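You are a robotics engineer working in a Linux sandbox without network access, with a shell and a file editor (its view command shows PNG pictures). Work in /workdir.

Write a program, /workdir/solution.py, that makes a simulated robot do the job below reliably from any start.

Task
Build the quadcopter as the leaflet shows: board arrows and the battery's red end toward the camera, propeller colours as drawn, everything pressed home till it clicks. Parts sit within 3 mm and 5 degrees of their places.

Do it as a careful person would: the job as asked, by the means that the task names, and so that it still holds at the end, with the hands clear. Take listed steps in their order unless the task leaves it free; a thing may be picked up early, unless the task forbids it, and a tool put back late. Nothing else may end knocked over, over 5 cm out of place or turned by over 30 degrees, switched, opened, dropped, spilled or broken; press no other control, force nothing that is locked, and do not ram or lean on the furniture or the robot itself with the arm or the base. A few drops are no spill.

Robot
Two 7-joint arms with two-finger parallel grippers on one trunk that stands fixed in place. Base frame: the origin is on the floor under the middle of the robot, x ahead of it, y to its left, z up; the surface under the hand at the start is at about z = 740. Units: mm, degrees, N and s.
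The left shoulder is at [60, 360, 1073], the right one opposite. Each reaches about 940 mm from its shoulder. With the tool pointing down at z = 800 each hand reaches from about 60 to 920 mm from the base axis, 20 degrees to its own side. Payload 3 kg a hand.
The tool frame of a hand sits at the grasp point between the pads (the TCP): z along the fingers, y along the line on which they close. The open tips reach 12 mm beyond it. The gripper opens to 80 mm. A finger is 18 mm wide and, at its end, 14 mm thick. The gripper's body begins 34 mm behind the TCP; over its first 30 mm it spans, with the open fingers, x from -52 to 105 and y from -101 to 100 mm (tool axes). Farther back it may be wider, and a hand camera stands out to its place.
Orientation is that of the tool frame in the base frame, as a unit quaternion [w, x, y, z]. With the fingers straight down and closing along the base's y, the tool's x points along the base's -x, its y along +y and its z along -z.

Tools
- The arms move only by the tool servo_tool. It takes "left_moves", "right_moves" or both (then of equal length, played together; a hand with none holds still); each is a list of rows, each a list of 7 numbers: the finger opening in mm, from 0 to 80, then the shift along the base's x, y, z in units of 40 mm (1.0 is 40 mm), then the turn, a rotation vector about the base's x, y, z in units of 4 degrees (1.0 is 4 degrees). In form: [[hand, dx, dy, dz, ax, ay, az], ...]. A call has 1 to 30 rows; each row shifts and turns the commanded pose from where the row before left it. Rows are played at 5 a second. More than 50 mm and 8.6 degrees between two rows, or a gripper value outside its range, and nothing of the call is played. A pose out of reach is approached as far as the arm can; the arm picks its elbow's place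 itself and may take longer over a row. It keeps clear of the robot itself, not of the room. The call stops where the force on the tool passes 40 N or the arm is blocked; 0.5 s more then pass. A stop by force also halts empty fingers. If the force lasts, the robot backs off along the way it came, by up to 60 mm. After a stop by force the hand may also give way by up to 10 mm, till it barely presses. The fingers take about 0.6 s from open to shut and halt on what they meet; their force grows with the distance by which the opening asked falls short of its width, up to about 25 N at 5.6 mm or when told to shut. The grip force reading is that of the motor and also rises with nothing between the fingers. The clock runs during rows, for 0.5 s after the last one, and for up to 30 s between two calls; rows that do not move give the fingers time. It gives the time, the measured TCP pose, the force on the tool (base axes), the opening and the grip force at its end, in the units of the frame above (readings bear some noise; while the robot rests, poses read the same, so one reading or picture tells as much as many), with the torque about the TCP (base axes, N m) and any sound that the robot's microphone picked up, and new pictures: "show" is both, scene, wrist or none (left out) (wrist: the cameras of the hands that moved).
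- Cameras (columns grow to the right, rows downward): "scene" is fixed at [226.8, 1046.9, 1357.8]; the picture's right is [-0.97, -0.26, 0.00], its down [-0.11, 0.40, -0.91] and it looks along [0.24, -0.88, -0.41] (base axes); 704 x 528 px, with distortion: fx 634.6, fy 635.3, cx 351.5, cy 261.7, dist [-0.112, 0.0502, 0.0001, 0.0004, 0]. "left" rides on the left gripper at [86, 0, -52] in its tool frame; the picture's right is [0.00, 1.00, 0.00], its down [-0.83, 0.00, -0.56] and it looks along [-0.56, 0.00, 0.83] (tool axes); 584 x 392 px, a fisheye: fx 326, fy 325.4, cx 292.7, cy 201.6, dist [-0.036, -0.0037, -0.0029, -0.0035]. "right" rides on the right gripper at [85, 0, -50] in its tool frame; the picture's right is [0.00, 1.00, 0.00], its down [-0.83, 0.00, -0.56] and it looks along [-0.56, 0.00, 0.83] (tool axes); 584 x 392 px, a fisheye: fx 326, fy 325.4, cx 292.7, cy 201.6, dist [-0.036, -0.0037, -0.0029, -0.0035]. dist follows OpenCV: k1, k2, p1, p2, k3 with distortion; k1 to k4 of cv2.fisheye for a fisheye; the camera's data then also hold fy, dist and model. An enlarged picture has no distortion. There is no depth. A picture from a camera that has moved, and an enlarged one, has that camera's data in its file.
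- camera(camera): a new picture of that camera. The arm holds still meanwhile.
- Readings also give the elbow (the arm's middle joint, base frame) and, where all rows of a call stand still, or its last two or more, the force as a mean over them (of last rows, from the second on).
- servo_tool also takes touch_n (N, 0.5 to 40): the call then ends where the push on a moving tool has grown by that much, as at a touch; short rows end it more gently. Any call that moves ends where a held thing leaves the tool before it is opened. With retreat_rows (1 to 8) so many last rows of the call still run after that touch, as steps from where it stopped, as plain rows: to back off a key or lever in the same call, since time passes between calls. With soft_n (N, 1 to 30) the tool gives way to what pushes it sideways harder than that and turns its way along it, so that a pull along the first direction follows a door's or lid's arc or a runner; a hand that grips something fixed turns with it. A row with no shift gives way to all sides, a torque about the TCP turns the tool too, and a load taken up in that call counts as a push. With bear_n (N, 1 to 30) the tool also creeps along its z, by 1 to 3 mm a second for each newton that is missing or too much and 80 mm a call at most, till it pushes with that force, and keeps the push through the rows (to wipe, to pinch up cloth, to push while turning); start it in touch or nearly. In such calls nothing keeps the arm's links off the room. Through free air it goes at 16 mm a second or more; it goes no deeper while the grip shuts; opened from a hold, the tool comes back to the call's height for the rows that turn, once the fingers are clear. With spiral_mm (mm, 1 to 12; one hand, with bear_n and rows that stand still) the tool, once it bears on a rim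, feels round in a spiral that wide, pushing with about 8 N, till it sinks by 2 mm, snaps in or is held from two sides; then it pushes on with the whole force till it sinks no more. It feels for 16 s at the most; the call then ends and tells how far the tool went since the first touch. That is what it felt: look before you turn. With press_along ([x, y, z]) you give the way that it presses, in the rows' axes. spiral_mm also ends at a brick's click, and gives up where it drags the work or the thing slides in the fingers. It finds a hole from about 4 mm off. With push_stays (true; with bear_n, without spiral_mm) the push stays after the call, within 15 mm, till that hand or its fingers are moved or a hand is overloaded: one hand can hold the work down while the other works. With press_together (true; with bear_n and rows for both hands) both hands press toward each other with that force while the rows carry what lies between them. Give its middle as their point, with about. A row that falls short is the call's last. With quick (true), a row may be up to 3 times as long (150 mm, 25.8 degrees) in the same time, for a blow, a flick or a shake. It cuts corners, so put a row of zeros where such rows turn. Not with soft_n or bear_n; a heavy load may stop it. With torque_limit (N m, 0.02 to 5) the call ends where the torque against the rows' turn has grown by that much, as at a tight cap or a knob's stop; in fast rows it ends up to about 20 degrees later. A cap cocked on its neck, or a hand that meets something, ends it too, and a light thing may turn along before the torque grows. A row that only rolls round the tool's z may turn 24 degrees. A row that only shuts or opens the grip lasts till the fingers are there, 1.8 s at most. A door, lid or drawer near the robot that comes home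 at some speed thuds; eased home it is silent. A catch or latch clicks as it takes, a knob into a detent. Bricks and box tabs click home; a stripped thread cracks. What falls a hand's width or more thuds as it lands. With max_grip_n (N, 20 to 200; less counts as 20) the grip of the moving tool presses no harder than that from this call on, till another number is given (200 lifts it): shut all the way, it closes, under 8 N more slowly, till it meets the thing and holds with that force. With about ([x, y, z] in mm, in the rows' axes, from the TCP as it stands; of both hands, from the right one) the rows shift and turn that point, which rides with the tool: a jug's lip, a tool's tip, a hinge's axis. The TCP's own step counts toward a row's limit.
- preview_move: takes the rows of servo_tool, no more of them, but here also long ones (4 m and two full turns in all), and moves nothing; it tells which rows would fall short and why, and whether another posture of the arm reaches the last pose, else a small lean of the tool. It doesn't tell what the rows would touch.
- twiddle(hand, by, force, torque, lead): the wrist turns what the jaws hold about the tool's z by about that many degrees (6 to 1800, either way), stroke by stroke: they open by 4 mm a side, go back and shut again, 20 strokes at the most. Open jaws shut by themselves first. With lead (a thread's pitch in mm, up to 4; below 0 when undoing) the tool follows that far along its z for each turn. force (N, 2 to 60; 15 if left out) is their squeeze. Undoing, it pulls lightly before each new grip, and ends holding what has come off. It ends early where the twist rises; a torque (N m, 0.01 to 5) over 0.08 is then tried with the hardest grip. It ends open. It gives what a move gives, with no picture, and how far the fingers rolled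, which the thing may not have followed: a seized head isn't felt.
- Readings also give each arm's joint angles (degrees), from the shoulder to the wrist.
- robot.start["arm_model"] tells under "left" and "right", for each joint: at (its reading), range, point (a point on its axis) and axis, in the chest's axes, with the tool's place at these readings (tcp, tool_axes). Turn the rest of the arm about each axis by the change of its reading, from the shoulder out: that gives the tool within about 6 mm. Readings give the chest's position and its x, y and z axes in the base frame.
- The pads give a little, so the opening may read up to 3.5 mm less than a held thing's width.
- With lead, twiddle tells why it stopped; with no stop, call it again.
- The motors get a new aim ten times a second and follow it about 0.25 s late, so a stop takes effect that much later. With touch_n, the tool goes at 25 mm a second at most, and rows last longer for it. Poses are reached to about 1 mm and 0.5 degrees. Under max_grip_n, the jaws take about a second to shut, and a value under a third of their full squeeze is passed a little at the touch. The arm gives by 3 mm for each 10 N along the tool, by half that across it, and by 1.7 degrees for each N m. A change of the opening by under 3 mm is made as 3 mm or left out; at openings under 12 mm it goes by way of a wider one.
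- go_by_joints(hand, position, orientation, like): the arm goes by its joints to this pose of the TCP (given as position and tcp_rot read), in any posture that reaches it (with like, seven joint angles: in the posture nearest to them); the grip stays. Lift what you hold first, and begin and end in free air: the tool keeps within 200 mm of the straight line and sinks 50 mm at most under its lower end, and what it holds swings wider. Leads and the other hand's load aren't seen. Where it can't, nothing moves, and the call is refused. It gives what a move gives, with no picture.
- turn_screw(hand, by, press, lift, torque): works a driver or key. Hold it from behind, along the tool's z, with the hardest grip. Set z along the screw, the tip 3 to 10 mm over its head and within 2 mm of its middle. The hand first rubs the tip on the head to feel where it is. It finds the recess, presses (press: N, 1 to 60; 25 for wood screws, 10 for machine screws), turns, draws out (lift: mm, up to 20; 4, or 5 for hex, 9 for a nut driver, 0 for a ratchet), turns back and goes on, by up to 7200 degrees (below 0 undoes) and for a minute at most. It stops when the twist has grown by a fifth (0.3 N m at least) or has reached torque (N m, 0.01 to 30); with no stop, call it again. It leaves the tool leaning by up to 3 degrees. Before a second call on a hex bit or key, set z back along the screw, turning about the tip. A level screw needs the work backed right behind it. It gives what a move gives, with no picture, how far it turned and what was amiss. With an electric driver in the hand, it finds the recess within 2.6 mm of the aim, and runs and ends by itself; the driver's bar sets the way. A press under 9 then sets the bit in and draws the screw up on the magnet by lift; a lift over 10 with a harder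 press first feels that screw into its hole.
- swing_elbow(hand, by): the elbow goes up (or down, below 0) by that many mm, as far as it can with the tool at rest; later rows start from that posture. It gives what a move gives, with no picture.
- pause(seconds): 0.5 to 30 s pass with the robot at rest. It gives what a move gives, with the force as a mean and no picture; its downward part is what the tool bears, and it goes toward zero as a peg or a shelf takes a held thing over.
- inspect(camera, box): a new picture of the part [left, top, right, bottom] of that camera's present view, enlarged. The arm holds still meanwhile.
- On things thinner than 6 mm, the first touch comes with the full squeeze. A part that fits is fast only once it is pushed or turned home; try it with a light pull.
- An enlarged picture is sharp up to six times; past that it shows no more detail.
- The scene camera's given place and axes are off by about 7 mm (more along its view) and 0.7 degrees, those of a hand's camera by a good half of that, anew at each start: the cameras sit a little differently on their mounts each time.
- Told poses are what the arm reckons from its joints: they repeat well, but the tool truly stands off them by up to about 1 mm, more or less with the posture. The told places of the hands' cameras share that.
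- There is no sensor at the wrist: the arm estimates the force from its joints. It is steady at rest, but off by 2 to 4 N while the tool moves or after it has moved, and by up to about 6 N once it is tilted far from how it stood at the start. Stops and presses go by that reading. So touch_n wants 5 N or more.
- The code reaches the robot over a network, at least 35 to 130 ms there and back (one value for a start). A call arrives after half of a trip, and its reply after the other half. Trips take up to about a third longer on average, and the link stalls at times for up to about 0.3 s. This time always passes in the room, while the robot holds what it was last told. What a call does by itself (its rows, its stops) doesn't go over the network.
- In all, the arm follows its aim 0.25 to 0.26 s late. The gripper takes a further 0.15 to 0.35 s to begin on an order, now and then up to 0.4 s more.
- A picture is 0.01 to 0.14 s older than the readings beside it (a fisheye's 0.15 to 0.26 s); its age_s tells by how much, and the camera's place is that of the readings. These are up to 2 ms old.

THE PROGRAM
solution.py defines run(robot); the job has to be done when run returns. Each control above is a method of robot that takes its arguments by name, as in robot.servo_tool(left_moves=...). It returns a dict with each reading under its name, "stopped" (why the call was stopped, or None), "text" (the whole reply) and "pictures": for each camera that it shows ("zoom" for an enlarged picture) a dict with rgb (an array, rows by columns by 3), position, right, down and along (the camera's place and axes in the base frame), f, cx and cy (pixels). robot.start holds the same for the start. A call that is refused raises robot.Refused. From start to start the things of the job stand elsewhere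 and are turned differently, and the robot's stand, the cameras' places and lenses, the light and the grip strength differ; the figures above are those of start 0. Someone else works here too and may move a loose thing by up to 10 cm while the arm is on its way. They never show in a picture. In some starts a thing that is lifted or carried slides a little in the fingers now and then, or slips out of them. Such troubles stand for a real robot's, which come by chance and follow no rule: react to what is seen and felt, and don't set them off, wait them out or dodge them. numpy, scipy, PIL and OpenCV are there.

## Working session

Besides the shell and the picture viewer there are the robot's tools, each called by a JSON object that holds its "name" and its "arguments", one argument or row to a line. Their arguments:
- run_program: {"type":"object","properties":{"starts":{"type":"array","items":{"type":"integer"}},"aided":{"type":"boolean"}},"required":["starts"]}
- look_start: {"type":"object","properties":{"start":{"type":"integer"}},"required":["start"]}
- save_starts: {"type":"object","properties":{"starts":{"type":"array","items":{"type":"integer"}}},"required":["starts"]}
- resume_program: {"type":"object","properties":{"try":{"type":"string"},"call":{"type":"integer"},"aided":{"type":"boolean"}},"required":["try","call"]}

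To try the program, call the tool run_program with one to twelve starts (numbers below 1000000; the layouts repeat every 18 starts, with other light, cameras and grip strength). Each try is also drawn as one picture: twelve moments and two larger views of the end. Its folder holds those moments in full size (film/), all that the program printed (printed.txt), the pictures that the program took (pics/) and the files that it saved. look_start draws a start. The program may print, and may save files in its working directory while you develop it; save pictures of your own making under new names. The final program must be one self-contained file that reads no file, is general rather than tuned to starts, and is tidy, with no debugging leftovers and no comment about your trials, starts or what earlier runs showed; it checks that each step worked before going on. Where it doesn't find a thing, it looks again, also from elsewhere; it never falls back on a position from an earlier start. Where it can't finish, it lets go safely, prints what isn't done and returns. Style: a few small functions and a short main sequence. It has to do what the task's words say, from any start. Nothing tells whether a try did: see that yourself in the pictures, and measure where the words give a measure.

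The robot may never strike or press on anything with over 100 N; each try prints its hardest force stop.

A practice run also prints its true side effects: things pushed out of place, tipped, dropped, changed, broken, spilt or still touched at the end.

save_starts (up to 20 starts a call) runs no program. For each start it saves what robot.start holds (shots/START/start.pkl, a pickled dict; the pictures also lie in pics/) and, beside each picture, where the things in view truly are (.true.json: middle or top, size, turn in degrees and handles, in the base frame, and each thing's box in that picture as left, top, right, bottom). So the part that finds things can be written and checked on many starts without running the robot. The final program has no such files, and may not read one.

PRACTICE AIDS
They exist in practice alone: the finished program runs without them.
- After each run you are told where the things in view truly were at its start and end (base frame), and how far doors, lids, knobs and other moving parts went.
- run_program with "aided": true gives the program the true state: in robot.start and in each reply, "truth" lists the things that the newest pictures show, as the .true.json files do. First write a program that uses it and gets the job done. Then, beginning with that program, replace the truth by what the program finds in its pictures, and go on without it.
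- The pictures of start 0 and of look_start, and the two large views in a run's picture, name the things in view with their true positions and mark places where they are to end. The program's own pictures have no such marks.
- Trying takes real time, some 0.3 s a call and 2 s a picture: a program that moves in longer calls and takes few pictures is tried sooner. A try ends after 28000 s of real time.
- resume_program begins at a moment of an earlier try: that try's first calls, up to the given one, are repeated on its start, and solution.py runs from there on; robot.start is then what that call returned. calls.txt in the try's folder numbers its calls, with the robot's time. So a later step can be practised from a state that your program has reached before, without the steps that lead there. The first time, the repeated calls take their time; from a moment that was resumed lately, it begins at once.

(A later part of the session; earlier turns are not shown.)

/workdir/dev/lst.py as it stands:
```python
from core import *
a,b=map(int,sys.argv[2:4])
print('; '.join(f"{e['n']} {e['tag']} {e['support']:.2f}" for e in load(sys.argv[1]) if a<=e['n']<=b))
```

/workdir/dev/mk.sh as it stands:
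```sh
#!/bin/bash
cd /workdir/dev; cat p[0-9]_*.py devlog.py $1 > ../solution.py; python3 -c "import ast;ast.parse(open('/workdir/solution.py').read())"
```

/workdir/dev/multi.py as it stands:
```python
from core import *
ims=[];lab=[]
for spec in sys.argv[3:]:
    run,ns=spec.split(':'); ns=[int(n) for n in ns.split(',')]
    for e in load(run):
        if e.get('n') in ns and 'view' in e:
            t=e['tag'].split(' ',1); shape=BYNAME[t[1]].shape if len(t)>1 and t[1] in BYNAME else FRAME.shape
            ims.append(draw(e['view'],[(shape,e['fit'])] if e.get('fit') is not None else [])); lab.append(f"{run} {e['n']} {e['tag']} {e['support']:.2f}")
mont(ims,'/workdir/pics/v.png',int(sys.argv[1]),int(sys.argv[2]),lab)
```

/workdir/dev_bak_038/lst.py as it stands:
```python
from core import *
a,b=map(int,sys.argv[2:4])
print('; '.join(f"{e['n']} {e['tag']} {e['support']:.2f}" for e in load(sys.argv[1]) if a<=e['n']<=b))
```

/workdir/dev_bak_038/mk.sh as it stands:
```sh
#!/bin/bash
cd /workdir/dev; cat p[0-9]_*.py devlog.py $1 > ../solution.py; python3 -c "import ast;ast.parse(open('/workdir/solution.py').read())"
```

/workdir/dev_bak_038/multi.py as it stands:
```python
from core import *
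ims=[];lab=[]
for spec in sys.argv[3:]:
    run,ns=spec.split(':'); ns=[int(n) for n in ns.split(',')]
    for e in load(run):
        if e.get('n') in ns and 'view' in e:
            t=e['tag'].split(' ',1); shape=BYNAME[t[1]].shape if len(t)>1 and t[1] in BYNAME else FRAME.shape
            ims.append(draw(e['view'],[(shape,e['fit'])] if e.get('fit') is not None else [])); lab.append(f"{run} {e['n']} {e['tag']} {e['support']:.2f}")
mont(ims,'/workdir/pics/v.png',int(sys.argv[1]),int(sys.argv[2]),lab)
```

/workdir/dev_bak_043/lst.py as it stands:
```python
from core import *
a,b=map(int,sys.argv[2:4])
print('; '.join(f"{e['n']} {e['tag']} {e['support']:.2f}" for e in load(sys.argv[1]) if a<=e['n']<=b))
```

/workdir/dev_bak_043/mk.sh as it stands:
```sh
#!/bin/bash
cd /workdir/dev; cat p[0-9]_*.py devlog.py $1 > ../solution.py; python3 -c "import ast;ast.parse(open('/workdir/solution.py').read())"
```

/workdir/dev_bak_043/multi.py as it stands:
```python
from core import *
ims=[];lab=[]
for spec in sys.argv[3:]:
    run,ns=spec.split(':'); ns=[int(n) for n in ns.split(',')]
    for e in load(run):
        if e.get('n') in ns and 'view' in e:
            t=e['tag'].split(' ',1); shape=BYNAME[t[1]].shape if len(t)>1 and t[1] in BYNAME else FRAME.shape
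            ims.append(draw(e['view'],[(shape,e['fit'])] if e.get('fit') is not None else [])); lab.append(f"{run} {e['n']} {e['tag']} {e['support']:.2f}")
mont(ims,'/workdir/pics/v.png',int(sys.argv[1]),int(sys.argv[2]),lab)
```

```bash
cd /workdir/dev; head -260 p7_skills.py
```

```text
# ---------------------------------------------------------------- looking closely

def around(shape, T, margin):
    return np.vstack([apply(T, shape.corners) + step for step in margin * np.r_[np.eye(3), -np.eye(3)]])


def see_frame(bench, arm, *blockers):
    """Measures the frame again."""
    points = around(bench.built, bench.frame, 8)
    shown = ~arm.view([(hand_shape(arm.width), arm.T)]).hidden(points)
    view = arm.picture(points[shown] if shown.any() else None, blockers)
    slack = [3, 3, 0.7, 0.2, 0.2, 2]
    T, support = refine([view], bench.built, bench.frame, slack, (3, 2, 1.2, 0.7, 0.5))
    if support < 0.68:
        guesses = turned(bench.frame, FRAME.shape, range(-9, 10, 3))
        T, support = best_fit([(T, support), locate(view, bench.built, guesses, 25, slack, True, 1.0),
                               locate(view, bench.built, guesses, 5, slack, False, 1.0)])
    note("frame", view, support, T, bench.frame, arm)  #dev
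    if support < 0.56:
        raise Astray("the frame has moved", bench.frame[:3, 3])
    bench.frame = T


def see_piece(bench, arm, piece):
    """Measures a loose piece again."""
    view = arm.picture(around(piece.kind.shape, piece.T, 14), [(bench.built, bench.frame)])
    T, support = identify(view, piece.kind, apply(piece.T, piece.kind.patch[:3]), 13, piece.T, rests=piece.rests)
    note("piece " + piece.kind.name, view, support, T, piece.T, arm)  #dev
    if support < 0.6:
        raise Astray("the " + piece.kind.name + " has moved", piece.T[:3, 3])
    piece.T = T @ pose(yaw=heading(T[:3, :2].T @ piece.T[:3, 0])) if piece.kind is MOTOR else T


def check_hold(grasp):
    if grasp.arm.width < 1.5:
        raise Astray("the " + grasp.piece.kind.name + " is not in the fingers", grasp.arm.T[:3, 3])


def see_load(grasp):
    """Measures how the piece sits in the fingers."""
    arm, shape = grasp.arm, grasp.piece.kind.shape
    check_hold(grasp)
    view = arm.picture(around(shape, arm.T @ inv(grasp.G), 8))
    start, slack, spans = arm.T @ inv(grasp.G), [2, 2, 2, 2, 2, 2], (2, 1.2, 0.7, 0.4, 0.25)
    T, support = refine([view], shape, start, slack, spans)
    if support < 0.72:
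        yaws = range(-24, 25, 8) if grasp.piece.kind in PROPELLERS else [0]
        guesses = [arm.T @ pose(0.56 * depth, 0, -0.83 * depth, pitch=pitch) @ inv(grasp.G) @ pose(yaw=yaw)
                   for depth in (-6, -3, 0, 3, 6) for pitch in range(-18, 19, 6) for yaw in yaws]
        other = refine([view], shape, locate(view, shape, guesses, 8, slack, False, 3.0)[0], slack, spans)
        T, support = best_fit([(T, support), other])
    note("load " + grasp.piece.kind.name, view, support, T, start, arm)  #dev
    if support < 0.5:
        raise Astray("the " + grasp.piece.kind.name + " sits askew in the fingers", arm.T[:3, 3])
    grasp.G = inv(T) @ arm.T


def see_seat(bench, arm, kind, seat):
    """How far a part stands off its seat (mm, with 0.4 for each degree of lean); infinite if it isn't seen there."""
    place = bench.frame @ seat
    others = assembly([part for part in bench.fitted if part[1] is not seat])
    view = arm.picture(around(kind.shape, place, 12), [(others, bench.frame)])
    T, support = best_fit(refine([view], kind.shape, pose(z=z) @ place, [1, 1, 2, 2, 2, 3], (1.5, 1, 0.7, 0.4))
                          for z in (0, 1.5, 3))
    note("seat " + kind.name, view, support, T, place, arm)  #dev
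    if support < 0.66 or facing_right(view, kind, T) < 0:
        return np.inf
    return max(np.linalg.norm((T - place)[:3, 3]), 0.4 * angle(T[:3, 2], place[:3, 2]))


def see_blades(bench, arm, kind, seat, expected):
    """By how much the propeller on a seat is turned from the way that it is drawn."""
    place = bench.frame @ seat
    view = arm.picture(apply(place, ring(58, 5)), [(bench.built, bench.frame)])
    T, support = locate(view, kind.shape, turned(pose(z=1) @ place, kind.shape, range(0, 180, 3)), 2, [1, 1, 1, 2, 2, 3])
    note("blades " + kind.name, view, support, T, place, arm)  #dev
    return ((heading((inv(place) @ T)[:3, 0]) if support > 0.55 else expected) + 90) % 180 - 90


# ---------------------------------------------------------------- looking round

def park(bench, arm):
    if np.linalg.norm((arm.T - arm.rest)[:3, 3]) > 20:
        travel(arm, bench.relief(), arm.rest)


def use(bench, arm):
    """Gets the other arm out of the way."""
    for other in bench.arms:
        if other is not arm:
            park(bench, other)


def zoom_in(arm, kind, spot, shape):
    """An enlarged view of a spot, and the pose and support of a part that rests there."""
    reach = 1.3 * kind.patch[3] + 6 + 20 * (kind is FRAME)
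    size = np.linalg.norm(shape.corners - kind.patch[:3], axis=1).max() + reach / 2
    view = arm.picture(spot + np.r_[ring(size, -12), ring(size, 25)])
    T, support = identify(view, kind, spot, reach, shape=shape)
    note("spot " + kind.name, view, support, T, T, arm, spot=spot)  #dev
    return view, T, support


def circle(bench, arm, point, sides):
    """Brings the camera to face a point from these sides, (yaw, pitch) pairs, as far as it can; halts at each."""
    relief = bench.relief()
    for yaw, pitch in sides:
        poses = [arm.facing(point, heading(point - arm.shoulder) + arm.sign * yaw * share, pitch + lean, 250)
                 for share in (1, 0.7, 0.4) for lean in (0, 10, -10, -20, 20)]
        stand = next((T for T in poses if arm.ease(T) > 12 and relief.cost(arm, T, 69) < 100), None)
        if stand is not None:
            travel(arm, relief, stand)
            yield stand


def examine(bench, arm, kind, spot, view):
    """Looks at a doubtful spot from more sides, for a piece that may have tumbled."""
    bench.examined.append((kind, spot))
    size, views = kind.shape.radius + kind.patch[3] + 20, [view]
    for _ in circle(bench, arm, spot, [(70, -5), (-85, -5)]):
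        views.append(arm.picture(spot + np.r_[ring(size, -12), ring(size, 35)]))
    T, support = recognise(views, kind, spot) if len(views) > 1 else (None, 0)
    for view in views: note("odd " + kind.name, view, support, T, T, arm, spot=spot)  #dev
    if support > 0.68 and not bench.claimed(apply(T, kind.patch[:3]), kind.colour):
        bench.loose.append(Piece(kind, T, [pose(z=-TABLE) @ T]))


def scan(bench, arm):
    """Looks from where the arm stands for whatever is missing.  Gives the chart of that view."""
    view = arm.picture()
    note("survey", view, 0, None, None, arm)  #dev
    chart, doubts = Chart(view), []
    for spot in chart.spots(FRAME)[:3]:
        if bench.frame is None:
            _, T, support = zoom_in(arm, FRAME, spot, bench.built)
            bench.frame = T if support > 0.58 else None
    for kind in KINDS if bench.frame is not None and arm.calibrated else []:
        spots = sorted(chart.spots(kind), key=lambda spot: kind is AERIAL and bench.covers(spot))
        spots, enough = (spot for spot in spots if not bench.claimed(spot, kind.colour)), len(doubts) + 3
        while bench.missing(kind) > 0 and len(doubts) < enough and (spot := next(spots, None)) is not None:
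            view, T, support = zoom_in(arm, kind, spot, kind.shape)
            needed = 0.68 if bench.mat is None else 0.78 if np.linalg.norm(spot - bench.frame[:3, 3]) > 135 else np.inf
            if support > needed and not bench.claimed(apply(T, kind.patch[:3]), kind.colour):
                bench.loose.append(Piece(kind, T))
            else:
                doubts.append((-support, kind, spot, view))
    for _, kind, spot, view in cheapest(doubts, 6) if bench.mat is not None else []:
        if bench.missing(kind) > 0 and not any(other is kind and np.linalg.norm(seen - spot) < 20 for other, seen in bench.examined):
            examine(bench, arm, kind, spot, view)
    return chart


def stands(bench, arm, offset=0):
    """Poses high over the arm's own half of the table."""
    x = (600 if bench.frame is None else bench.frame[0, 3]) - offset
    near, far = np.clip([x - 130, x + 40], 380, 680)
    return [pose(a, arm.sign * (b + offset) - 15, 1085, 0, pitch)
            for a, b, pitch in [(far, 40, 12), (near, 40, 25), (near, 290, 25), (far, 290, 12)]]


def survey(bench, arm, offset=0, done=lambda: False):
    """Scans from one stand after the other.  Gives the charts."""
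    charts = []
    for stand in stands(bench, arm, offset):
        if not done():
            use(bench, arm)
            travel(arm, bench.relief(), stand, opening=80)
            charts.append(scan(bench, arm))
    return charts


def seek(bench, done):
    """Surveys with one arm and the other, then from other stands, till done."""
    for offset, arm in itertools.product((0, 70), bench.arms):
        survey(bench, arm, offset, done)
        bench.examined = []
    return done()


def calibrate(bench, arm):
    """Finds how the camera really sits on the hand, and how clear it is, from four views of the frame."""
    middle, fits = apply(bench.frame, [0, 0, DECK]), []
    use(bench, arm)
    for _ in circle(bench, arm, middle, [(0, 15), (70, 0), (-10, -15), (-85, 0)]):
        view = arm.picture(around(FRAME.shape, bench.frame, 22))
        guesses = [shift(depth * unit(middle - view.eye)) @ T for depth in (0, -8, 8, -16, 16)
                   for T in turned(bench.frame, FRAME.shape, (0, -3, 3))]
        T, support = best_fit(refine([view], FRAME.shape, start, [15, 15, 15, 3, 3, 3], (4, 3, 2, 1.2, 0.7, 0.4))
                              for _, start in search([view], FRAME.shape, guesses, 28, 1.0)[:3])
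        note("calib", view, support, T, bench.frame, arm)  #dev
        fits.append((view.T @ inv(arm.correction), inv(view.T) @ T, support))
    fits = [fit for fit in fits if fit[2] > max(0.58, *(0.7 * other[2] for other in fits))]
    if len(fits) < 3:
        raise Astray("the frame has moved", middle)
    told, seen, supports = zip(*fits)
    marks = np.array([(x, y, 22) for x, y in CUPS] + [(0, 0, 120)])
    level = pose(*bench.frame[:2, 3], TABLE, heading(bench.frame[:3, 0]))

    def misfit(v):
        frame = level @ pose(*v[6:])
        return np.r_[np.ravel([apply(a @ twist(v[:6]) @ b, marks) - apply(frame, marks) for a, b in zip(told, seen)]),
                     2 * v[8], 0.05 * v[:3]]

    fit = least_squares(misfit, np.zeros(10), loss="soft_l1", f_scale=0.7, x_scale=[1, 1, 1, .005, .005, .005, 1, 1, 1, .5])
    trace("calibrated", arm.side, len(seen), fit.x * [1, 1, 1, 57.3, 57.3, 57.3, 1, 1, 1, 1], np.std(fit.fun))  #dev
    if np.std(fit.fun) > 0.8:
        raise Astray("the frame did not hold still", middle)
    arm.correction, arm.calibrated, arm.clarity = twist(fit.x[:6]), True, (np.mean(supports) * arm.clarity / 0.8) ** 0.7
    bench.frame = level @ pose(*fit.x[6:])


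def look_round(bench):
    """Finds the frame, sets the cameras right by it, and maps the pieces and their surroundings."""
    charts = []
    if not seek(bench, lambda: bench.frame is not None):
        raise Astray("the frame is nowhere to be seen", [550, 0], 6)
    for arm in bench.arms:
        if not arm.calibrated:
            calibrate(bench, arm)
        charts += survey(bench, arm)
    bench.mat, bench.ground, wall = read_ground(charts)
    for arm in bench.arms:
        arm.room = np.clip(min([y for y in arm.sign * wall if y > 0], default=700) - 130, 400, 560)
    seek(bench, lambda: not any(map(bench.missing, KINDS)))


# ---------------------------------------------------------------- handling

def take(bench, grasp):
    """Picks a piece up.  Tells False, and leaves it, if a close look shows that this grasp won't do."""
    arm, piece = grasp.arm, grasp.piece
    use(bench, arm)
    travel(arm, bench.relief(), pose(z=45) @ piece.T @ grasp.G, opening=grasp.width + PLAY)
    expected = piece.T @ grasp.G
    bench.loose.remove(piece)
    see_piece(bench, arm, piece)
    goal = piece.T @ grasp.G
    if np.linalg.norm(untwist(inv(goal) @ expected) * [1, 1, 2, 30, 30, 30]) > 6:
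        bench.loose.append(piece)
        return False
    if arm.settle(pose(z=28) @ goal) and arm.move(pose(z=7) @ goal, stride=4, touch_n=9):
        arm.move(goal, stride=1.8, touch_n=9)
    if (arm.T - goal)[2, 3] > 2.5:
        bench.flops.append((arm, goal))
        raise Astray("something is in the way of the fingers", goal[:3, 3])
    arm.grip(0)
    grasp.G = inv(piece.T) @ arm.T
    bench.held = grasp
    arm.move(pose(z=18) @ arm.aim, stride=6)
    trace("   took", arm.width, grasp.width)  #dev
    check_hold(grasp)
    return True


def carry(bench, grasp, goal):
    travel(grasp.arm, bench.relief(), goal, grasp.load())
    check_hold(grasp)
```

```bash
cd /workdir/dev; tail -n +261 p7_skills.py; cat p8_main.py; cat devlog.py; cat e10.py; cat odd.sh brief.sh det.sh
```

```text
def release(bench, arm, gap, back=0):
    """Opens by a gap and lifts the hand, after drawing it back along the fingers."""
    arm.grip(arm.width + gap)
    bench.held = None
    withdrawn = pose(z=back / 5) @ arm.aim @ pose(z=back)
    arm.move(withdrawn, pose(z=45) @ withdrawn, stride=12)


def set_down(bench, grasp, T):
    """Puts the held piece on the table."""
    carry(bench, grasp, pose(z=15) @ T @ grasp.G)
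    with suppress(Astray):
        see_load(grasp)
    grasp.arm.move(pose(z=-2) @ T @ grasp.G, stride=2, touch_n=6)
    release(bench, grasp.arm, 13, 45 * (grasp.piece.kind.lean(T) > 17))


def line_up(bench, grasp, seat):
    """Brings the held piece to just over its seat.  Gives the hand's pose for the piece being home."""
    arm, kind = grasp.arm, grasp.piece.kind
    for height in (kind.entry + 6, kind.entry + 2):
        see_load(grasp)
        see_frame(bench, arm, (kind.shape, arm.T @ inv(grasp.G)))
        goal = bench.frame @ seat @ grasp.G
        arm.settle(pose(z=height) @ goal)
    return goal


def lower(bench, grasp, goal):
    """Lowers the held piece gently, and feels for the way in where it catches.  Tells whether it went in."""
    arm = grasp.arm
    arm.ref = goal  #dev
    arm.move(pose(z=-1) @ goal, stride=1.4, touch_n=6)
    check_hold(grasp)
    for coax, height in ((arm.bear, 2), (arm.feel, 2.9)):
        if (arm.T - goal)[2, 3] > height and not bench.clicked():
            coax()
            check_hold(grasp)
    if np.linalg.norm((goal - arm.T)[:2, 3]) > 2:
        arm.bear(6, pose(*(goal - arm.T)[:2, 3]))      # takes the frame back to where it was
    if (arm.T - goal)[2, 3] < 2.9 or bench.clicked():
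        return True
    arm.move(pose(z=grasp.piece.kind.entry + 8) @ arm.aim, stride=3)
    return False


def point_blades(bench, arm, kind, seat):
    """Pushes a propeller round on its shaft till it points as drawn.  Gives the seat, turned as it then lies."""
    drawn = shift(seat[:3, 3])
    turn = see_blades(bench, arm, kind, drawn, heading(seat[:3, 0]))
    for _ in range(3):
        cost, arm, path = plan_sweep(bench, kind, drawn, turn) if abs(turn) > 2.5 else (np.inf, arm, None)
        if cost == np.inf:
            break
        trace("sweep", round(turn), round(cost), arm.side, desc(path[0]), desc(path[-1]))  #dev
        path = inv(bench.frame) @ path
        use(bench, arm)
        travel(arm, bench.relief(), pose(z=30) @ bench.frame @ path[0], opening=0)
        see_frame(bench, arm)
        path = list(bench.frame @ path)
        arm.ref = path[-1]  #dev
        if arm.settle(path[0]):
            arm.play(path + path[-1:] * 2, touch_n=9)
        arm.move(pose(z=15) @ arm.aim, pose(z=45) @ arm.aim, stride=10)
        arm.ref = None  #dev
        turn = see_blades(bench, arm, kind, drawn, 0)
        bench.tried = kind, drawn @ pose(yaw=turn)
    return drawn @ pose(yaw=turn)


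def put_in(bench, grasp, seat):
    """Brings the held piece into its seat and lets it go."""
    arm, kind = grasp.arm, grasp.piece.kind
    carry(bench, grasp, pose(z=kind.entry + 20) @ bench.frame @ seat @ grasp.G)
    bench.tried = kind, seat
    bench.flops.append((arm, arm.T))      # stands unless all goes well
    for other in bench.arms:
        other.sounds = ""
    if not any(lower(bench, grasp, line_up(bench, grasp, seat)) for _ in range(3)):
        raise Astray("the " + kind.name + " does not go in", arm.T[:3, 3])
    with suppress(Astray):      # the frame may hang askew on the part
        see_frame(bench, arm, (kind.shape, arm.T @ inv(grasp.G)))
    if np.linalg.norm((bench.frame @ seat @ grasp.G - arm.T)[:2, 3]) > 4:
        raise Astray("the frame has moved", bench.frame[:3, 3])
    release(bench, arm, 9)
    arm.ref = None  #dev
    see_frame(bench, arm, (kind.shape, bench.frame @ seat))
    if see_seat(bench, arm, kind, seat) > 4:
        arm.grip(0)
        bench.held = grasp      # it may have clung to a finger
        raise Astray("the " + kind.name + " is not in its seat", arm.T[:3, 3])
    bench.record(bench.fitted + [(kind, point_blades(bench, arm, kind, seat) if kind in PROPELLERS else seat)])


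def press_home(bench, kind, seat):
    """Presses a seated part with the finger tips, harder and harder till it clicks.  The green board has no
    catch, so it is measured instead.  A part that twice does not go home counts as loose again."""
    _, arm, goal = plan_press(bench, kind, seat)
    place = inv(bench.frame) @ goal
    trace("press", arm.side, round(_), desc(goal))  #dev
    use(bench, arm)
    travel(arm, bench.relief(), pose(z=16) @ goal, opening=9)
    see_frame(bench, arm)
    goal = bench.frame @ place
    arm.settle(pose(z=10) @ goal)
    arm.ref = goal  #dev
    arm.move(pose(z=-1) @ goal, stride=2, touch_n=6)
    bench.flops.append((arm, goal))
    for force in (15, 23) if kind is GREEN else (15, 23, 30, 35):
        if not bench.clicked() and (arm.T - goal)[2, 3] < 6:
            arm.press(force)
    arm.move(pose(z=1) @ arm.T, stride=6)
    arm.move(pose(z=45) @ arm.T, stride=12)
    arm.ref = None  #dev
    see_frame(bench, arm)
    trace("result", kind.name, "clicked", bench.clicked(), 0, 0)  #dev
    if not (bench.clicked() or kind is GREEN and see_seat(bench, arm, kind, seat) < 2.5):
        if len(bench.flops) > 1:
            bench.record(bench.fitted[:-1])
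        raise Astray("the " + kind.name + " has not clicked home", goal[:3, 3])
    bench.pressed, bench.flops = True, []


def drag(bench, piece):
    """Draws a piece that the fingers can't get round into the open.  Tells False if there is no way to."""
    cost, arm, start, end = plan_drag(bench, piece)
    trace("== drag", piece.kind.name, cost, arm and arm.side, arm and desc(start), arm and desc(end))  #dev
    if cost == np.inf:
        return False
    use(bench, arm)
    travel(arm, bench.relief(), pose(z=25) @ start, opening=0)
    bench.flops.append((arm, start))
    bench.loose.remove(piece)
    arm.ref = start  #dev
    arm.move(pose(z=-4) @ start, stride=2, touch_n=6)
    if arm.T[2, 3] < apply(piece.T, piece.kind.shape.corners)[:, 2].max() + 18:
        arm.bear(6, end @ inv(start))
    arm.move(pose(z=40) @ arm.aim, stride=8)
    arm.ref = None  #dev
    look_again(bench, arm.T[:2, 3])
    return True


def handle(bench, cost, grasp, seat, piece):
    """Puts a piece in, or where it can be taken for that.  Tells False if nothing can be done with it."""
    tipped, indirect = piece.kind.lean(piece.T) > 17, [np.inf]
    if cost > (150 if piece.kind is AERIAL else 60):
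        indirect = plan_righting(bench, piece) if tipped else plan_relay(bench, piece, seat)
    if indirect[0] < cost:
        _, grasp, T = indirect
        trace("== right" if tipped else "== relay", piece.kind.name, round(indirect[0]), grasp.arm.side, desc(piece.T @ grasp.G), desc(T @ grasp.G), "lean", round(piece.kind.lean(piece.T)), round(piece.kind.lean(T)))  #dev
        if take(bench, grasp):
            set_down(bench, grasp, T)
            look_again(bench, T[:2, 3]) if tipped else bench.loose.append(Piece(piece.kind, T))
    elif grasp is None:
        return drag(bench, piece)
    else:
        trace("==", piece.kind.name, round(cost), grasp.arm.side, desc(piece.T @ grasp.G), desc(bench.frame @ seat @ grasp.G))  #dev
        if take(bench, grasp):
            put_in(bench, grasp, seat)
    return True


def advance(bench):
    """Goes on with a piece of the present step: one that has tumbled, else the easiest."""
    step = bench.steps()[0]
    plans = [(*plan_direct(bench, piece, seat), piece) for kind, seat in step for piece in bench.loose if piece.kind is kind]
    if not any(handle(bench, *plan) for plan in sorted(plans, key=lambda plan: (plan[3].rests is None, plan[0]))):
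        raise Astray("the " + step[0][0].name + " is out of sight or reach", bench.frame[:3, 3], 6)


# ---------------------------------------------------------------- when something goes wrong

def free_hands(bench):
    """Lifts the hands clear, and lays a piece that is still held on a bare part of the mat."""
    grasp = bench.held
    for arm in bench.arms:
        if arm.T[2, 3] < TABLE + 120:
            arm.move(pose(z=35) @ arm.aim, stride=8)
    if grasp is not None and grasp.arm.width > 2.5:
        relief = bench.relief()
        grasp.width = grasp.arm.width + 1
        places = [laid_at(grasp.piece, spot, yaw) for spot in free_spots(bench, relief, grasp.piece.kind.shape.radius + 18)[:25]
                  for yaw in range(0, 360, 45)]
        set_down(bench, grasp, min(places, key=lambda T: grasp.cost(relief, T) + np.linalg.norm((T - grasp.arm.T)[:2, 3]) / 10))
    bench.held = None
    return grasp.arm.T[:2, 3] if grasp else None


def look_again(bench, near):
    """Checks what lay near a place and finds what is missing, from close by first."""
    relief, spot = bench.relief(), np.r_[near, TABLE]
    options = [(arm, arm.facing(spot, heading(spot - arm.shoulder) + turn, pitch, 300))
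               for arm in bench.arms for turn in (0, -40, 40) for pitch in (20, 8, -5)]
    arm, stand = min(options, key=lambda option: relief.cost(*option, 69) - option[1][0, 2] * 30
                     + np.linalg.norm((option[1] - option[0].T)[:3, 3]) / 10)
    use(bench, arm)
    travel(arm, relief, stand, opening=80)
    bench.examined = []
    for piece in [piece for piece in bench.loose if np.linalg.norm(piece.T[:2, 3] - near) < 110]:
        try:
            see_piece(bench, arm, piece)
        except Astray:
            bench.loose.remove(piece)
    try:
        if np.linalg.norm(bench.frame[:2, 3] - near) < 200:
            see_frame(bench, arm)
            if bench.tried and bench.missing(bench.tried[0]) > 0 and see_seat(bench, arm, *bench.tried) < 4:
                bench.record(bench.fitted + [bench.tried])
    except Astray:
        bench.frame = None
    scan(bench, arm)
    if not seek(bench, lambda: bench.frame is not None and not any(map(bench.missing, KINDS))) and bench.frame is None:
        raise Astray("the frame is nowhere to be seen", near, 6)


def recover(bench, near):
    laid = free_hands(bench)
    look_again(bench, near if laid is None else laid)


# ---------------------------------------------------------------- the job

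def build(bench, patience=20):
    """Works through the leaflet, and looks again whenever something goes wrong."""
    near = None
    for _ in range(250):
        try:
            if bench.mat is None or bench.frame is None:
                bench.frame = None
                look_round(bench)
            elif near is not None:
                recover(bench, near)
            elif not bench.pressed:
                press_home(bench, *bench.fitted[-1])
            elif bench.steps():
                save_state(bench)  #dev
                advance(bench)
            near = None
        except Exception as error:      # a refused call or a failed fit is met in the same way
            trouble = error if isinstance(error, Astray) else Astray(repr(error), [550, 0], 3)
            if trouble is not error: import traceback; traceback.print_exc()  #dev
            print("Trouble:", trouble)
            near, patience = trouble.near, patience - trouble.weight
            trace("TROUBLE", trouble, near)  #dev
            if patience < 0:
                return


def finish(bench):
    """Lays down what is still held, parks the hands and tells what is not done."""
    with suppress(Exception):
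        free_hands(bench)
    for arm in bench.arms:
        with suppress(Exception):
            park(bench, arm)
    undone = [kind.name + " not fitted" for step in bench.steps() for kind, _ in step]
    undone += [] if bench.pressed else [bench.fitted[-1][0].name + " not pressed home"]
    print("Not done: " + ", ".join(undone) if undone else "The quadcopter is built.")


def run(robot):
    bench = Bench([Arm(robot, "left"), Arm(robot, "right")])
    for arm in bench.arms:
        arm.move(pose(*arm.T[:2, 3], 1120), arm.rest)
    leaflet(robot)  #dev
    build(bench)
    finish(bench)


# ---- development logging
import pickle as _pk, time as _time
np.set_printoptions(precision=2, suppress=True, linewidth=170)
DEBUG=False; LOG=[]; SPY=[None]
def desc(T): return np.r_[T[:3,3],Rotation.from_matrix(T[:3,:3]).as_euler('ZXY',degrees=True)[[0,2,1]]]
class Spy:
    def __init__(s,r): s._r=r; s.start=r.start; s.Refused=r.Refused; s.n=0; s.truth={}; s.clock=0; s.note(r.start); SPY[0]=s
    def note(s,rep):
        if rep.get('truth'): s.truth=rep['truth']
        s.clock=rep.get('clock',s.clock)
    def __getattr__(s,name):
        f=getattr(s._r,name)
        def g(**k):
            rep=f(**k); s.n+=1; s.note(rep)
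            return rep
        return g
def trace(*a):
    if SPY[0] is None: return print(*a)
    with open('trace.txt','a') as f: print(f'[{SPY[0].n:3d} {SPY[0].clock:5.0f}s]',*a,file=f)
def tell(arm,reply,miss,limits):
    ref=getattr(arm,'ref',None)
    if reply['stopped'] or reply.get('heard') or 'bear_n' in limits or ref is not None or np.linalg.norm(miss[:3])>2:
        extra=[l for l in reply['text'].split('\n') if not l.startswith(('left','right','chest','clock','stops so far'))]
        trace('   ',arm.side[0],{k:v for k,v in limits.items() if k!='press_along'},'d',(arm.T-ref)[:3,3] if ref is not None else '', 'miss',miss[:3],'F',arm.force,'w',arm.width,extra)
def note(tag,view,support,T,start,arm,**k):
    if tag!='survey': trace('  ',tag,round(support,2),'' if T is None else desc(T) if start is T else desc(inv(start)@T))
    LOG.append(dict(tag=tag,n=SPY[0].n,png=cv2.imencode('.jpg',view.rgb,[cv2.IMWRITE_JPEG_QUALITY,97])[1],lens={a:b for a,b in view.lens.items() if a!='rgb'},T=view.T,fit=T,start=start,support=support,hand=arm.T,width=arm.width,side=arm.side,clarity=view.clarity,**k))
def savelog(): _pk.dump(LOG,open('log.pkl','wb'))
def from_truth(bench,things):
    K={'green':GREEN,'purple':PURPLE,'black':CAMERA,'yellow':BATTERY,'red':CANOPY,'white':AERIAL,'orange':ORANGE,'blue':BLUE}
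    for t in things:
        n=t['name']; x,y,z=t['centre']
        if 'frame' in n: bench.frame=pose(x,y,740,t['yaw'])@pose(4); continue
        k=MOTOR if n=='quadcopter motor' else K.get(n.split()[0])
        if k is None or 'peg' in n or 'leaflet' in n: continue
        T=pose(x,y,round(t['foot_top_z'][0]),t['yaw'])
        if k is CAMERA: T=T@pose(-5.5)
        if k is AERIAL: T=pose(x,y,747.2,t["yaw"]-97,85.3)@pose(z=-35.1)
        bench.loose.append(Piece(k,T))
def shot_truth(s):
    import json; T={}
    for c in ['scene','left','right']:
        for t in json.load(open(f'/workdir/shots/{s}/pics/000_{c}.true.json'))['things']: T[(t['name'],tuple(t['centre']))]=t
    return list(T.values())
MOST=4
def save_state(b):
    A=[{k:v for k,v in a.__dict__.items() if k!='robot'} for a in b.arms]
    _pk.dump(dict(arms=A,frame=b.frame,fitted=[(k.name,S) for k,S in b.fitted],loose=[(p.kind.name,p.T,p.rests) for p in b.loose],mat=np.packbits(b.mat),ground=cv2.imencode('.png',np.uint16(b.ground))[1]),open(f'state_{SPY[0].n}.pkl','wb'))
def load_state(robot,path):
    d=_pk.load(open(path,'rb')); K={k.name:k for k in KINDS}; arms=[]
    for a in d['arms']: arm=Arm.__new__(Arm); arm.__dict__.update(a); arm.robot=robot; arm.clarity=a.get('clarity',1.0); arm.home=a.get('home',np.array([20.7*arm.sign,-3.9,5.5*arm.sign,127.3,0.5,56.6,26.0])); arm.rest=pose(430,380*arm.sign,1130); arms.append(arm)
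    b=Bench(arms); b.frame=d['frame']; b.loose=[Piece(K[n],*r) for n,*r in d['loose']]; b.mat=np.unpackbits(d['mat'])[:550*850].reshape(550,850)>0; b.ground=np.float32(cv2.imdecode(d['ground'],-1))
    b.record([(K[n],S) for n,S in d['fitted']]); b.pressed=True
    return b


def leaflet(robot): pass
final_run=run
def run(robot):
    try: final_run(Spy(robot))
    finally: savelog(); print('cpu',round(_time.process_time()))
#!/bin/bash
# the recoveries of a run
grep -E "==|TROUBLE|odd|result|UNSAFE|thud|40 N|blocked|refused|piece |load |took" /workdir/runs/$1*/trace.txt | awk -F'[][ ]+' -v a=${2:-0} -v b=${3:-99999} '$2>=a && $2<=b' | sed -E 's/([0-9][0-9]|[ [-][1-9])\.[0-9]*([] ])/\1\2/g; s/  +/ /g; s/\[ /[/g; s/-0([] ])/0\1/g; s/ [0-9]+s\]/]/' | uniq | cut -c1-150
#!/bin/bash
# one line for each step of a run, and all that went wrong
for r in "$@"; do echo "## $r"; cat /workdir/runs/$r*/trace.txt | ./sq.sh | awk '
/== /{if(s)print s; s=$0; n=0; next}
/TROUBLE|UNSAFE|leant|left the tool|blocked|refused|40 N|thud|pop|crack/{print s; s="   !! "$0; next}
/stop.*touch/&&/touch_n.: 6/{split($0,a,"d \\["); split(a[2],b,"]"); split(b[1],c," "); s=s" |"c[3]; next}
/spiral/{split($0,a,"d \\["); split(a[2],b,"]"); s=s" @"b[1]}
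/snap/{match($0,/_n.: [0-9]+/); s=s" snap"substr($0,RSTART+5,RLENGTH-5); next}
/result/{s=s" => "$(NF-2)" "$(NF-1); next}
END{print s}' | sed -E 's/ \[[-0-9. ]*\]( \[[-0-9. ]*\])//' | cut -c1-170; done
#!/bin/bash
# det.sh RUN a b : detailed but short trace
awk -F'[][ ]+' -v a=$2 -v b=$3 '$2>=a && $2<=b' /workdir/runs/$1*/trace.txt | grep -vE "^\[[ 0-9]+s\] +[lr] \{\} d .* \[\]$" | sed -E 's/\[.stopped in row [0-9]+ \([a-z ]*\): (.{0,38}).*/\1/; s/miss \[[^]]*\]//; s/(\.[0-9])[0-9]/\1/g; s/  +/ /g; s/\[ /[/g; s/ [0-9]+s\]/]/; s/ \[\]$//' | cut -c1-140
```

```bash
cd /workdir/dev; for r in 045_start1114 046_start1107 046_start1110; do echo "## $r"; grep -n "TROUBLE\|40 N\|thud" /workdir/runs/$r/trace.txt | cut -c1-220; done
```

```text
## 045_start1114
270:[402   583s] TROUBLE the blue propeller sits askew in the fingers [610.85 -22.75]
278:[416   613s] TROUBLE the blue propeller has moved [530.83  32.91]
## 046_start1107
43:[ 73    92s] TROUBLE something is in the way of the fingers [ 374.24 -267.94]
## 046_start1110
38:[ 71   110s] TROUBLE the hand was stopped on its way [570.9  14.9]
278:[418   738s] TROUBLE the aerial has moved [796.79  45.39]
332:[497   988s]     l {'bear_n': 6} d [ -6.44 -24.1    0.21] miss [-23.52  38.42   4.21] F [3.  2.  2.4] w 5.7 ['stopped in row 17 (left hand): the force on the tool passed its limit at 40 N (the readings are from after
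```

```bash
cd /workdir/dev; ./det.sh 045_start1114 385 450; echo; ./det.sh 046_start1107 60 100; echo; ./det.sh 046_start1110 55 95
```

```text
[386] frame 0.8 [-0.1 -0.2 -0.5 0.0 -0.0 -0.0]
[388] l {'touch_n': 6} d [0.6 -0.2 1.4] F [0.3 0.4 2.3] w 8.8
[389] l {'bear_n': 15} d [0. 0.0 -0.0] F [0.3 1.1 15.6] w 8.8 ['heard: snap']
[392] frame 0.8 [-0.0 0.1 0.3 -0.0 -0.0 -0.0]
[392] result aerial clicked True 0 0
[392] == blue propeller 13 right [664.7 -133.5 778.1 88.2 0. -0. ] [610.8 -24.3 790.7 88.1 -0.1 0.0]
[395] piece blue propeller 0.8 [0.0 -0.2 0.1 -0.3 -0.1 -0.0]
[400] took 13.6 15.0
[402] load blue propeller 0.4 [6.3 -0.8 -4.1 -0.7 -15.7 -4.5]
[402] TROUBLE the blue propeller sits askew in the fingers [610.8 -22.7]
[405] load blue propeller 0.5 [-2.3 1.3 1.0 -6.2 3.0 1.8]
[406] r {'touch_n': 6} d F [1. 0.6 1.2] w 13.6 the force on the tool changed by as mu
[410] frame 0.8 [0.7 0.8 0.0 -0.2 -0.1 0.0]
[411] seat blue propeller 0.3 [-0.0 0.3 -1.1 1.1 0.2 -0.5]
[413] spot blue propeller 0.8 [530.8 32.9 740.3 99.6 -0.0 -0.0]
[413] == blue propeller 13 left [530.8 32.9 754.3 -86.3 0. 0.0] [611.3 -24.5 790.8 -87.0 -0.1 -0. ]
[416] piece blue propeller 0.2 [31.7 -15.2 23.6 -15. 0.0 0.0]
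[416] TROUBLE the blue propeller has moved [530.8 32.9]
[419] frame 0.8 [-0.5 -0.9 0.2 0.2 0.1 -0.0]
[420] seat blue propeller 0.3 [-0.3 0.4 -0.1 0.9 -0.3 -0.0]
[422] spot blue propeller 0.8 [536.7 110.4 740.3 112.2 0.0 -0.0]
[422] == blue propeller 24 left [546.8 373.5 779.6 72.6 12. -0. ] [610.6 -25.2 792.5 -91.7 12.1 -0.0]
[424] piece blue propeller 0.8 [-0.4 0.1 0.3 -0.1 0.0 -0.0]
[429] took 13.3 15.0
[432] load blue propeller 0.7 [-0.6 0.0 0.1 1.4 -0.2 -0.7]
[433] frame 0.7 [-0.0 0.0 -0.1 -0.0 -0.0 0.0]
[437] load blue propeller 0.8 [-0.1 0.0 0.1 0.1 -0.0 0.4]
[438] frame 0.7 [0.1 -0.1 0.1 0.0 0.0 0.0]
[440] l {'touch_n': 6} d [0.4 0.0 7.9] F [1.5 0.2 -0.6] w 13.3 the force on the tool changed by as mu
[441] l {'bear_n': 8} d [0.1 0.0 1.0] F [1.5 1.6 7.8] w 13.3
[442] frame 0.8 [1.1 -0.9 0.1 -0.0 -0.0 -0.0]
[445] frame 0.8 [-0.0 -0.1 -0.5 0.0 0.0 0.0]
[446] seat blue propeller 0.9 [-0.2 0.1 1.9 0.1 0.2 -0.4]
[447] blades blue propeller 0.8 [-0.1 0.1 1.7 0.1 0.1 -0.5]
[447] press left 8 [609.7 -25.8 797.4 -95.8 0. 0. ]
[449] frame 0.8 [-0.1 0.1 0.5 0.0 -0.0 -0. ]

[60] spot canopy 0.8 [559.7 -512.5 740.2 84.5 -0.0 0.0]
[66] == green board 50 right [374.9 -267.0 757.8 -26.5 21. 0.0] [497.6 -54.0 773.9 -87.7 21.0 0. ]
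[68] piece green board 0.9 [0.2 1.1 -0.1 -0.2 -0.0 0.0]
[73] r {'touch_n': 9} d F [-0.2 -1.4 0.2] w 49.0 the force on the tool changed by as mu
[73] TROUBLE something is in the way of the fingers [374.2 -267.9]
[76] piece motor 0.9 [-0.1 -0.6 0.0 15.3 -0.0 0.1]
[78] spot green board 0.9 [345.2 -314.3 739.9 152.6 0. 0. ]
[78] == green board 53 right [346.1 -314.8 757.8 -27.3 21. -0. ] [497.6 -54.0 773.9 -87.7 21. 0. ]
[80] piece green board 0.9 [0.4 0.1 -0.2 0.0 -0.0 0.0]
[85] took 37.1 38.0
[87] load green board 0.8 [-1.0 -0.9 -0.3 -0.0 -0.2 -0.0]
[88] frame 0.8 [-0.0 -0.0 -0.3 0.0 -0.1 0.1]
[90] load green board 0.8 [-0.0 -0.0 0. 0.0 0.0 -0.0]
[91] frame 0.8 [0.0 0.2 -0.0 -0.0 -0. 0.0]
[94] r {'touch_n': 6} d [0.9 0.1 -0.2] F [-0.2 -0.9 0.8] w 37.1
[95] frame 0.8 [1.3 -0.6 0.1 -0.2 0.0 -0.0]
[98] frame 0.8 [0.6 -4.0 -0.1 -0.3 -0.0 0.0]
[99] seat green board 0.9 [-0.2 0.3 -0.1 0. -0.0 -0.0]
[99] press right 43 [502.4 -50.9 776.6 1.5 0. 0. ]

[60] == relay green board 47 left [785.9 47.3 756.9 -25.6 -12. -0.0] [470.2 0.5 757.0 -115.6 -12. -0.0] lean 0 0
[63] piece green board 0.7 [0.0 0.9 0.6 0.0 -0.0 0.0]
[70] took 37.1 42.6496071493151
[71] l {} d F [1.8 0.5 1.6] w 0.0 the held thing left the tool; the comm
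[71] TROUBLE the hand was stopped on its way [570.9 14.9]
[74] piece motor 0.8 [-0.1 0.2 -0.0 0.2 0.0 -0.1]
[75] frame 0.8 [-0.1 -0.6 0.3 0.2 0.0 0.0]
[77] spot green board 0.5 [585.0 17.4 752.1 -76.5 -0.0 0.0]
[81] odd green board 0.8 [584.0 17.8 756.8 -75.8 -7.7 7.5]
[81] odd green board 0.8 [584.0 17.8 756.8 -75.8 -7.7 7.5]
[81] odd green board 0.8 [584.0 17.8 756.8 -75.8 -7.7 7.5]
[81] == drag green board 23.51393061393704 left [583.2 18.3 778.8 0.0 0. 0. ] [515.6 0.2 778.8 0.0 0. 0. ]
[83] l {'touch_n': 6} d [0.4 -0.3 0.6 ] F [0.8 -0.1 1.2] w 0.0 the force on the tool changed by as mu
[84] l {'bear_n': 6} d [-66.3 -18.4 -24.6 ] F [1. -0.1 1.1] w 0.0
[87] piece motor 0.8 [0.1 0.0 -0.0 4.8 -0.0 0.0]
[88] piece camera 0.8 [0.1 0.1 -0.0 -0.1 -0.0 -0.0]
[89] frame 0.8 [0.7 0.0 0.0 0.0 0.0 -0. ]
[91] spot green board 0.4 [559.3 21.6 751.9 -74.5 -0.0 0.0]
[95] odd green board 0.8 [564.9 21.5 749.4 -67.7 -7.2 24.0]
[95] odd green board 0.8 [564.9 21.5 749.4 -67.7 -7.2 24.0]
[95] odd green board 0.8 [564.9 21.5 749.4 -67.7 -7.2 24.0]
[95] == right green board 11 left [557.1 19.0 767.7 -67.7 0. 24.0] [530. 330. 760.3 -30. 6. 0. ] lean 25 1
```

```bash
cd /workdir/dev; ./odd.sh 046_start1110 410 560; ./det.sh 046_start1110 485 505
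```

```text
[415] result motor clicked True 0 0
[415] == relay aerial 182 left [736 47 753 178 0. -0.32] [447 17 753 -151 0. -0.32] lean 10 10
[418] piece aerial 0.0 
[418] TROUBLE the aerial has moved [796 45]
[429] odd aerial 0.52 [778 123 743 -130 83 -5]
[433] odd aerial 0.29 [594 57 752 103 60 -5]
[437] odd aerial 0.35 [849 295 792 -92 131 1]
[446] odd aerial 0.24 [713 -32 713 165 31 2]
[455] odd aerial 0.31 [831 260 806 -14 167 1]
[459] odd aerial 0.38 [285 94 835 -25 147 3]
[468] odd aerial 0.17 [442 349 689 108 40 -2]
[472] odd aerial 0.3 [365 -123 770 61 124 1]
[481] odd aerial 0.39 [847 247 787 77 122 0.84]
[483] odd aerial 0.36 [990 118 688 165 48 -4]
[493] odd aerial 0.86 [776 126 744 -127 85 -6]
[493] == drag aerial 44 left [755 98 762 -46 0. 0. ] [737 30 762 -46 0. 0. ]
[497] l {'bear_n': 6} d [-6 -24 0.21] miss [-23 38 4] F [3 2 2] w 5 ['stopped in row 17 (left hand): the force on the tool passed its limit at 40 N (t
[508] odd aerial 0.85 [775 95 744 -136 85 -1]
[508] == aerial 144 left [730 53 755 -136 21 -1] [626 133 821 -131 -64 0.03]
[510] piece aerial 0.84 [0.08 -0.91 0.14 -0.05 0.3 -0.06]
[515] took 16 18.0
[517] load aerial 0.83 [-0.58 0.82 -0.2 0.2 -0.37 -0.35]
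[522] load aerial 0.83 [-0.15 -0.01 -0.01 0.05 0.12 0. ]
[542] result aerial clicked True 0 0
[542] == blue propeller 12 right [600 -174 778 72 0. -0. ] [535 -34 790 77 -0.16 -0.15]
[545] piece blue propeller 0.94 [0.14 -0.35 0.1 -0.17 -0.11 -0.07]
[552] took 13 15.0
[554] load blue propeller 0.84 [0.53 0.73 0.49 0.09 -0.17 -0.19]
[559] load blue propeller 0.83 [-0.14 0.04 0.05 -0.01 0.18 -0.12]
[487] spot aerial 0.8 [777.1 125.9 744.8 -127.1 85.3 0.0]
[488] spot aerial 0.4 [718.2 -77.6 756.2 135.2 96.0 0.0]
[489] spot aerial 0.3 [608.3 133.9 744.3 -134.8 85.9 -0.0]
[493] odd aerial 0.8 [776.3 126.0 744.8 -127.7 85.1 -6.3]
[493] odd aerial 0.8 [776.3 126.0 744.8 -127.7 85.1 -6.3]
[493] odd aerial 0.8 [776.3 126.0 744.8 -127.7 85.1 -6.3]
[493] == drag aerial 44.0219013701765 left [755.1 98.2 762.6 -46.5 0. 0. ] [737.0 30.5 762.6 -46.5 0. 0. ]
[496] l {'touch_n': 6} d [-0.1 -0. -0.2] F [1.1 1.4 6.3] w 0.0
[497] l {'bear_n': 6} d [-6.4 -24.1 0.2] F [3. 2. 2.4] w 5.7 the force on the tool passed its limit
[500] frame 0.8 [0.0 0.1 0.3 -0.0 -0.0 0.0]
[502] spot aerial 0.8 [775.6 95.6 744.4 -136.6 85.4 0.3]
[503] spot aerial 0.2 [622.3 121.2 755.8 -127.3 96.9 0.0]
[504] spot aerial 0.2 [650.7 54.0 742.4 46.1 71.5 -0.2]
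```

```bash
cd /workdir/dev; python3 lst.py 046_start1110 486 512; grep -n "^\[497" /workdir/runs/046_start1110/trace.txt | cut -c1-600; python3 multi.py 3 400 046_start1110:487,491,493,502,510,517
```

```text
486 survey 0.00; 487 spot aerial 0.82; 488 spot aerial 0.44; 489 spot aerial 0.35; 493 odd aerial 0.86; 493 odd aerial 0.86; 493 odd aerial 0.86; 500 frame 0.87; 501 survey 0.00; 502 spot aerial 0.86; 503 spot aerial 0.23; 504 spot aerial 0.29; 508 odd aerial 0.85; 508 odd aerial 0.85; 508 odd aerial 0.85; 510 piece aerial 0.84
332:[497   988s]     l {'bear_n': 6} d [ -6.44 -24.1    0.21] miss [-23.52  38.42   4.21] F [3.  2.  2.4] w 5.7 ['stopped in row 17 (left hand): the force on the tool passed its limit at 40 N (the readings are from after the stop); the commanded pose is now the measured one']
```

View /workdir/pics/v.png

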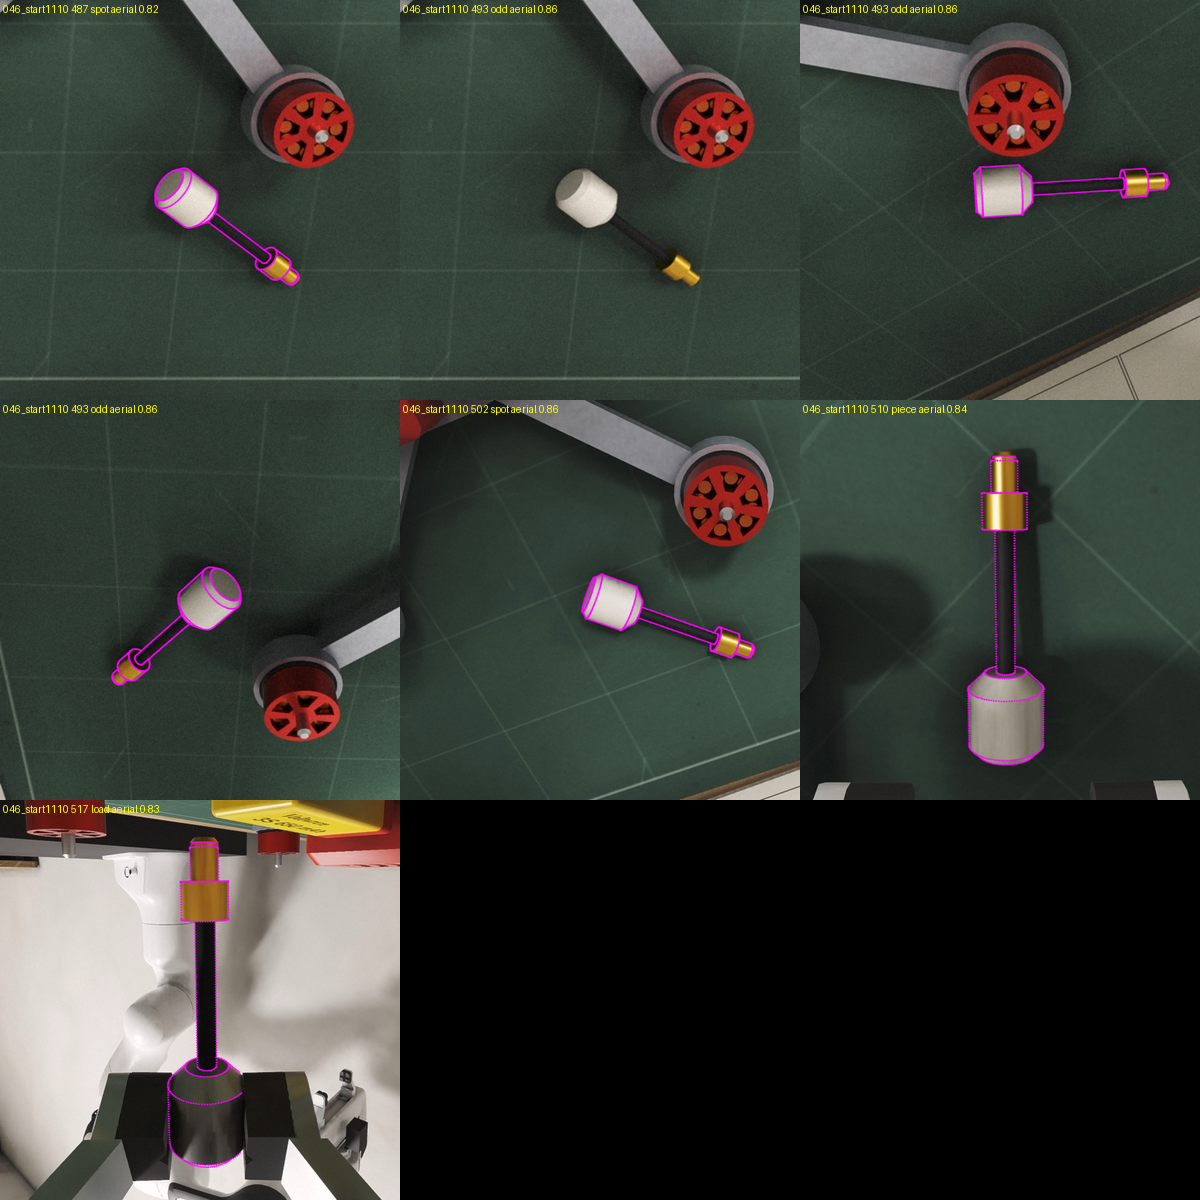

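```bash
cd /workdir/runs/046_start1110; ls | head -30 | tr '\n' ' '; echo; cat printed.txt | tail; grep -n "^ *49[5-8]" calls.txt | cut -c1-300; grep -rh -i "hardest" /workdir/runs/04[0-6]*/*.txt | head
```

```text
calls.txt film film.png log.pkl pics printed.txt solution.py state_112.pkl state_145.pkl state_178.pkl state_215.pkl state_247.pkl state_280.pkl state_312.pkl state_346.pkl state_377.pkl state_415.pkl state_493.pkl state_508.pkl state_542.pkl state_579.pkl state_60.pkl state_615.pkl state_658.pkl state_81.pkl state_95.pkl trace.txt 
Trouble: the hand was stopped on its way
Trouble: the aerial has moved
The quadcopter is built.
cpu 288
495:495 980.3 s servo_tool
496:496 984.0 s servo_tool
497:497 987.9 s servo_tool
498:498 989.8 s servo_tool
```

```bash
cd /workdir/dev; ./mk.sh e10.py; cp -r /workdir/dev /workdir/dev_bak_046
```

```text
(no output)
```

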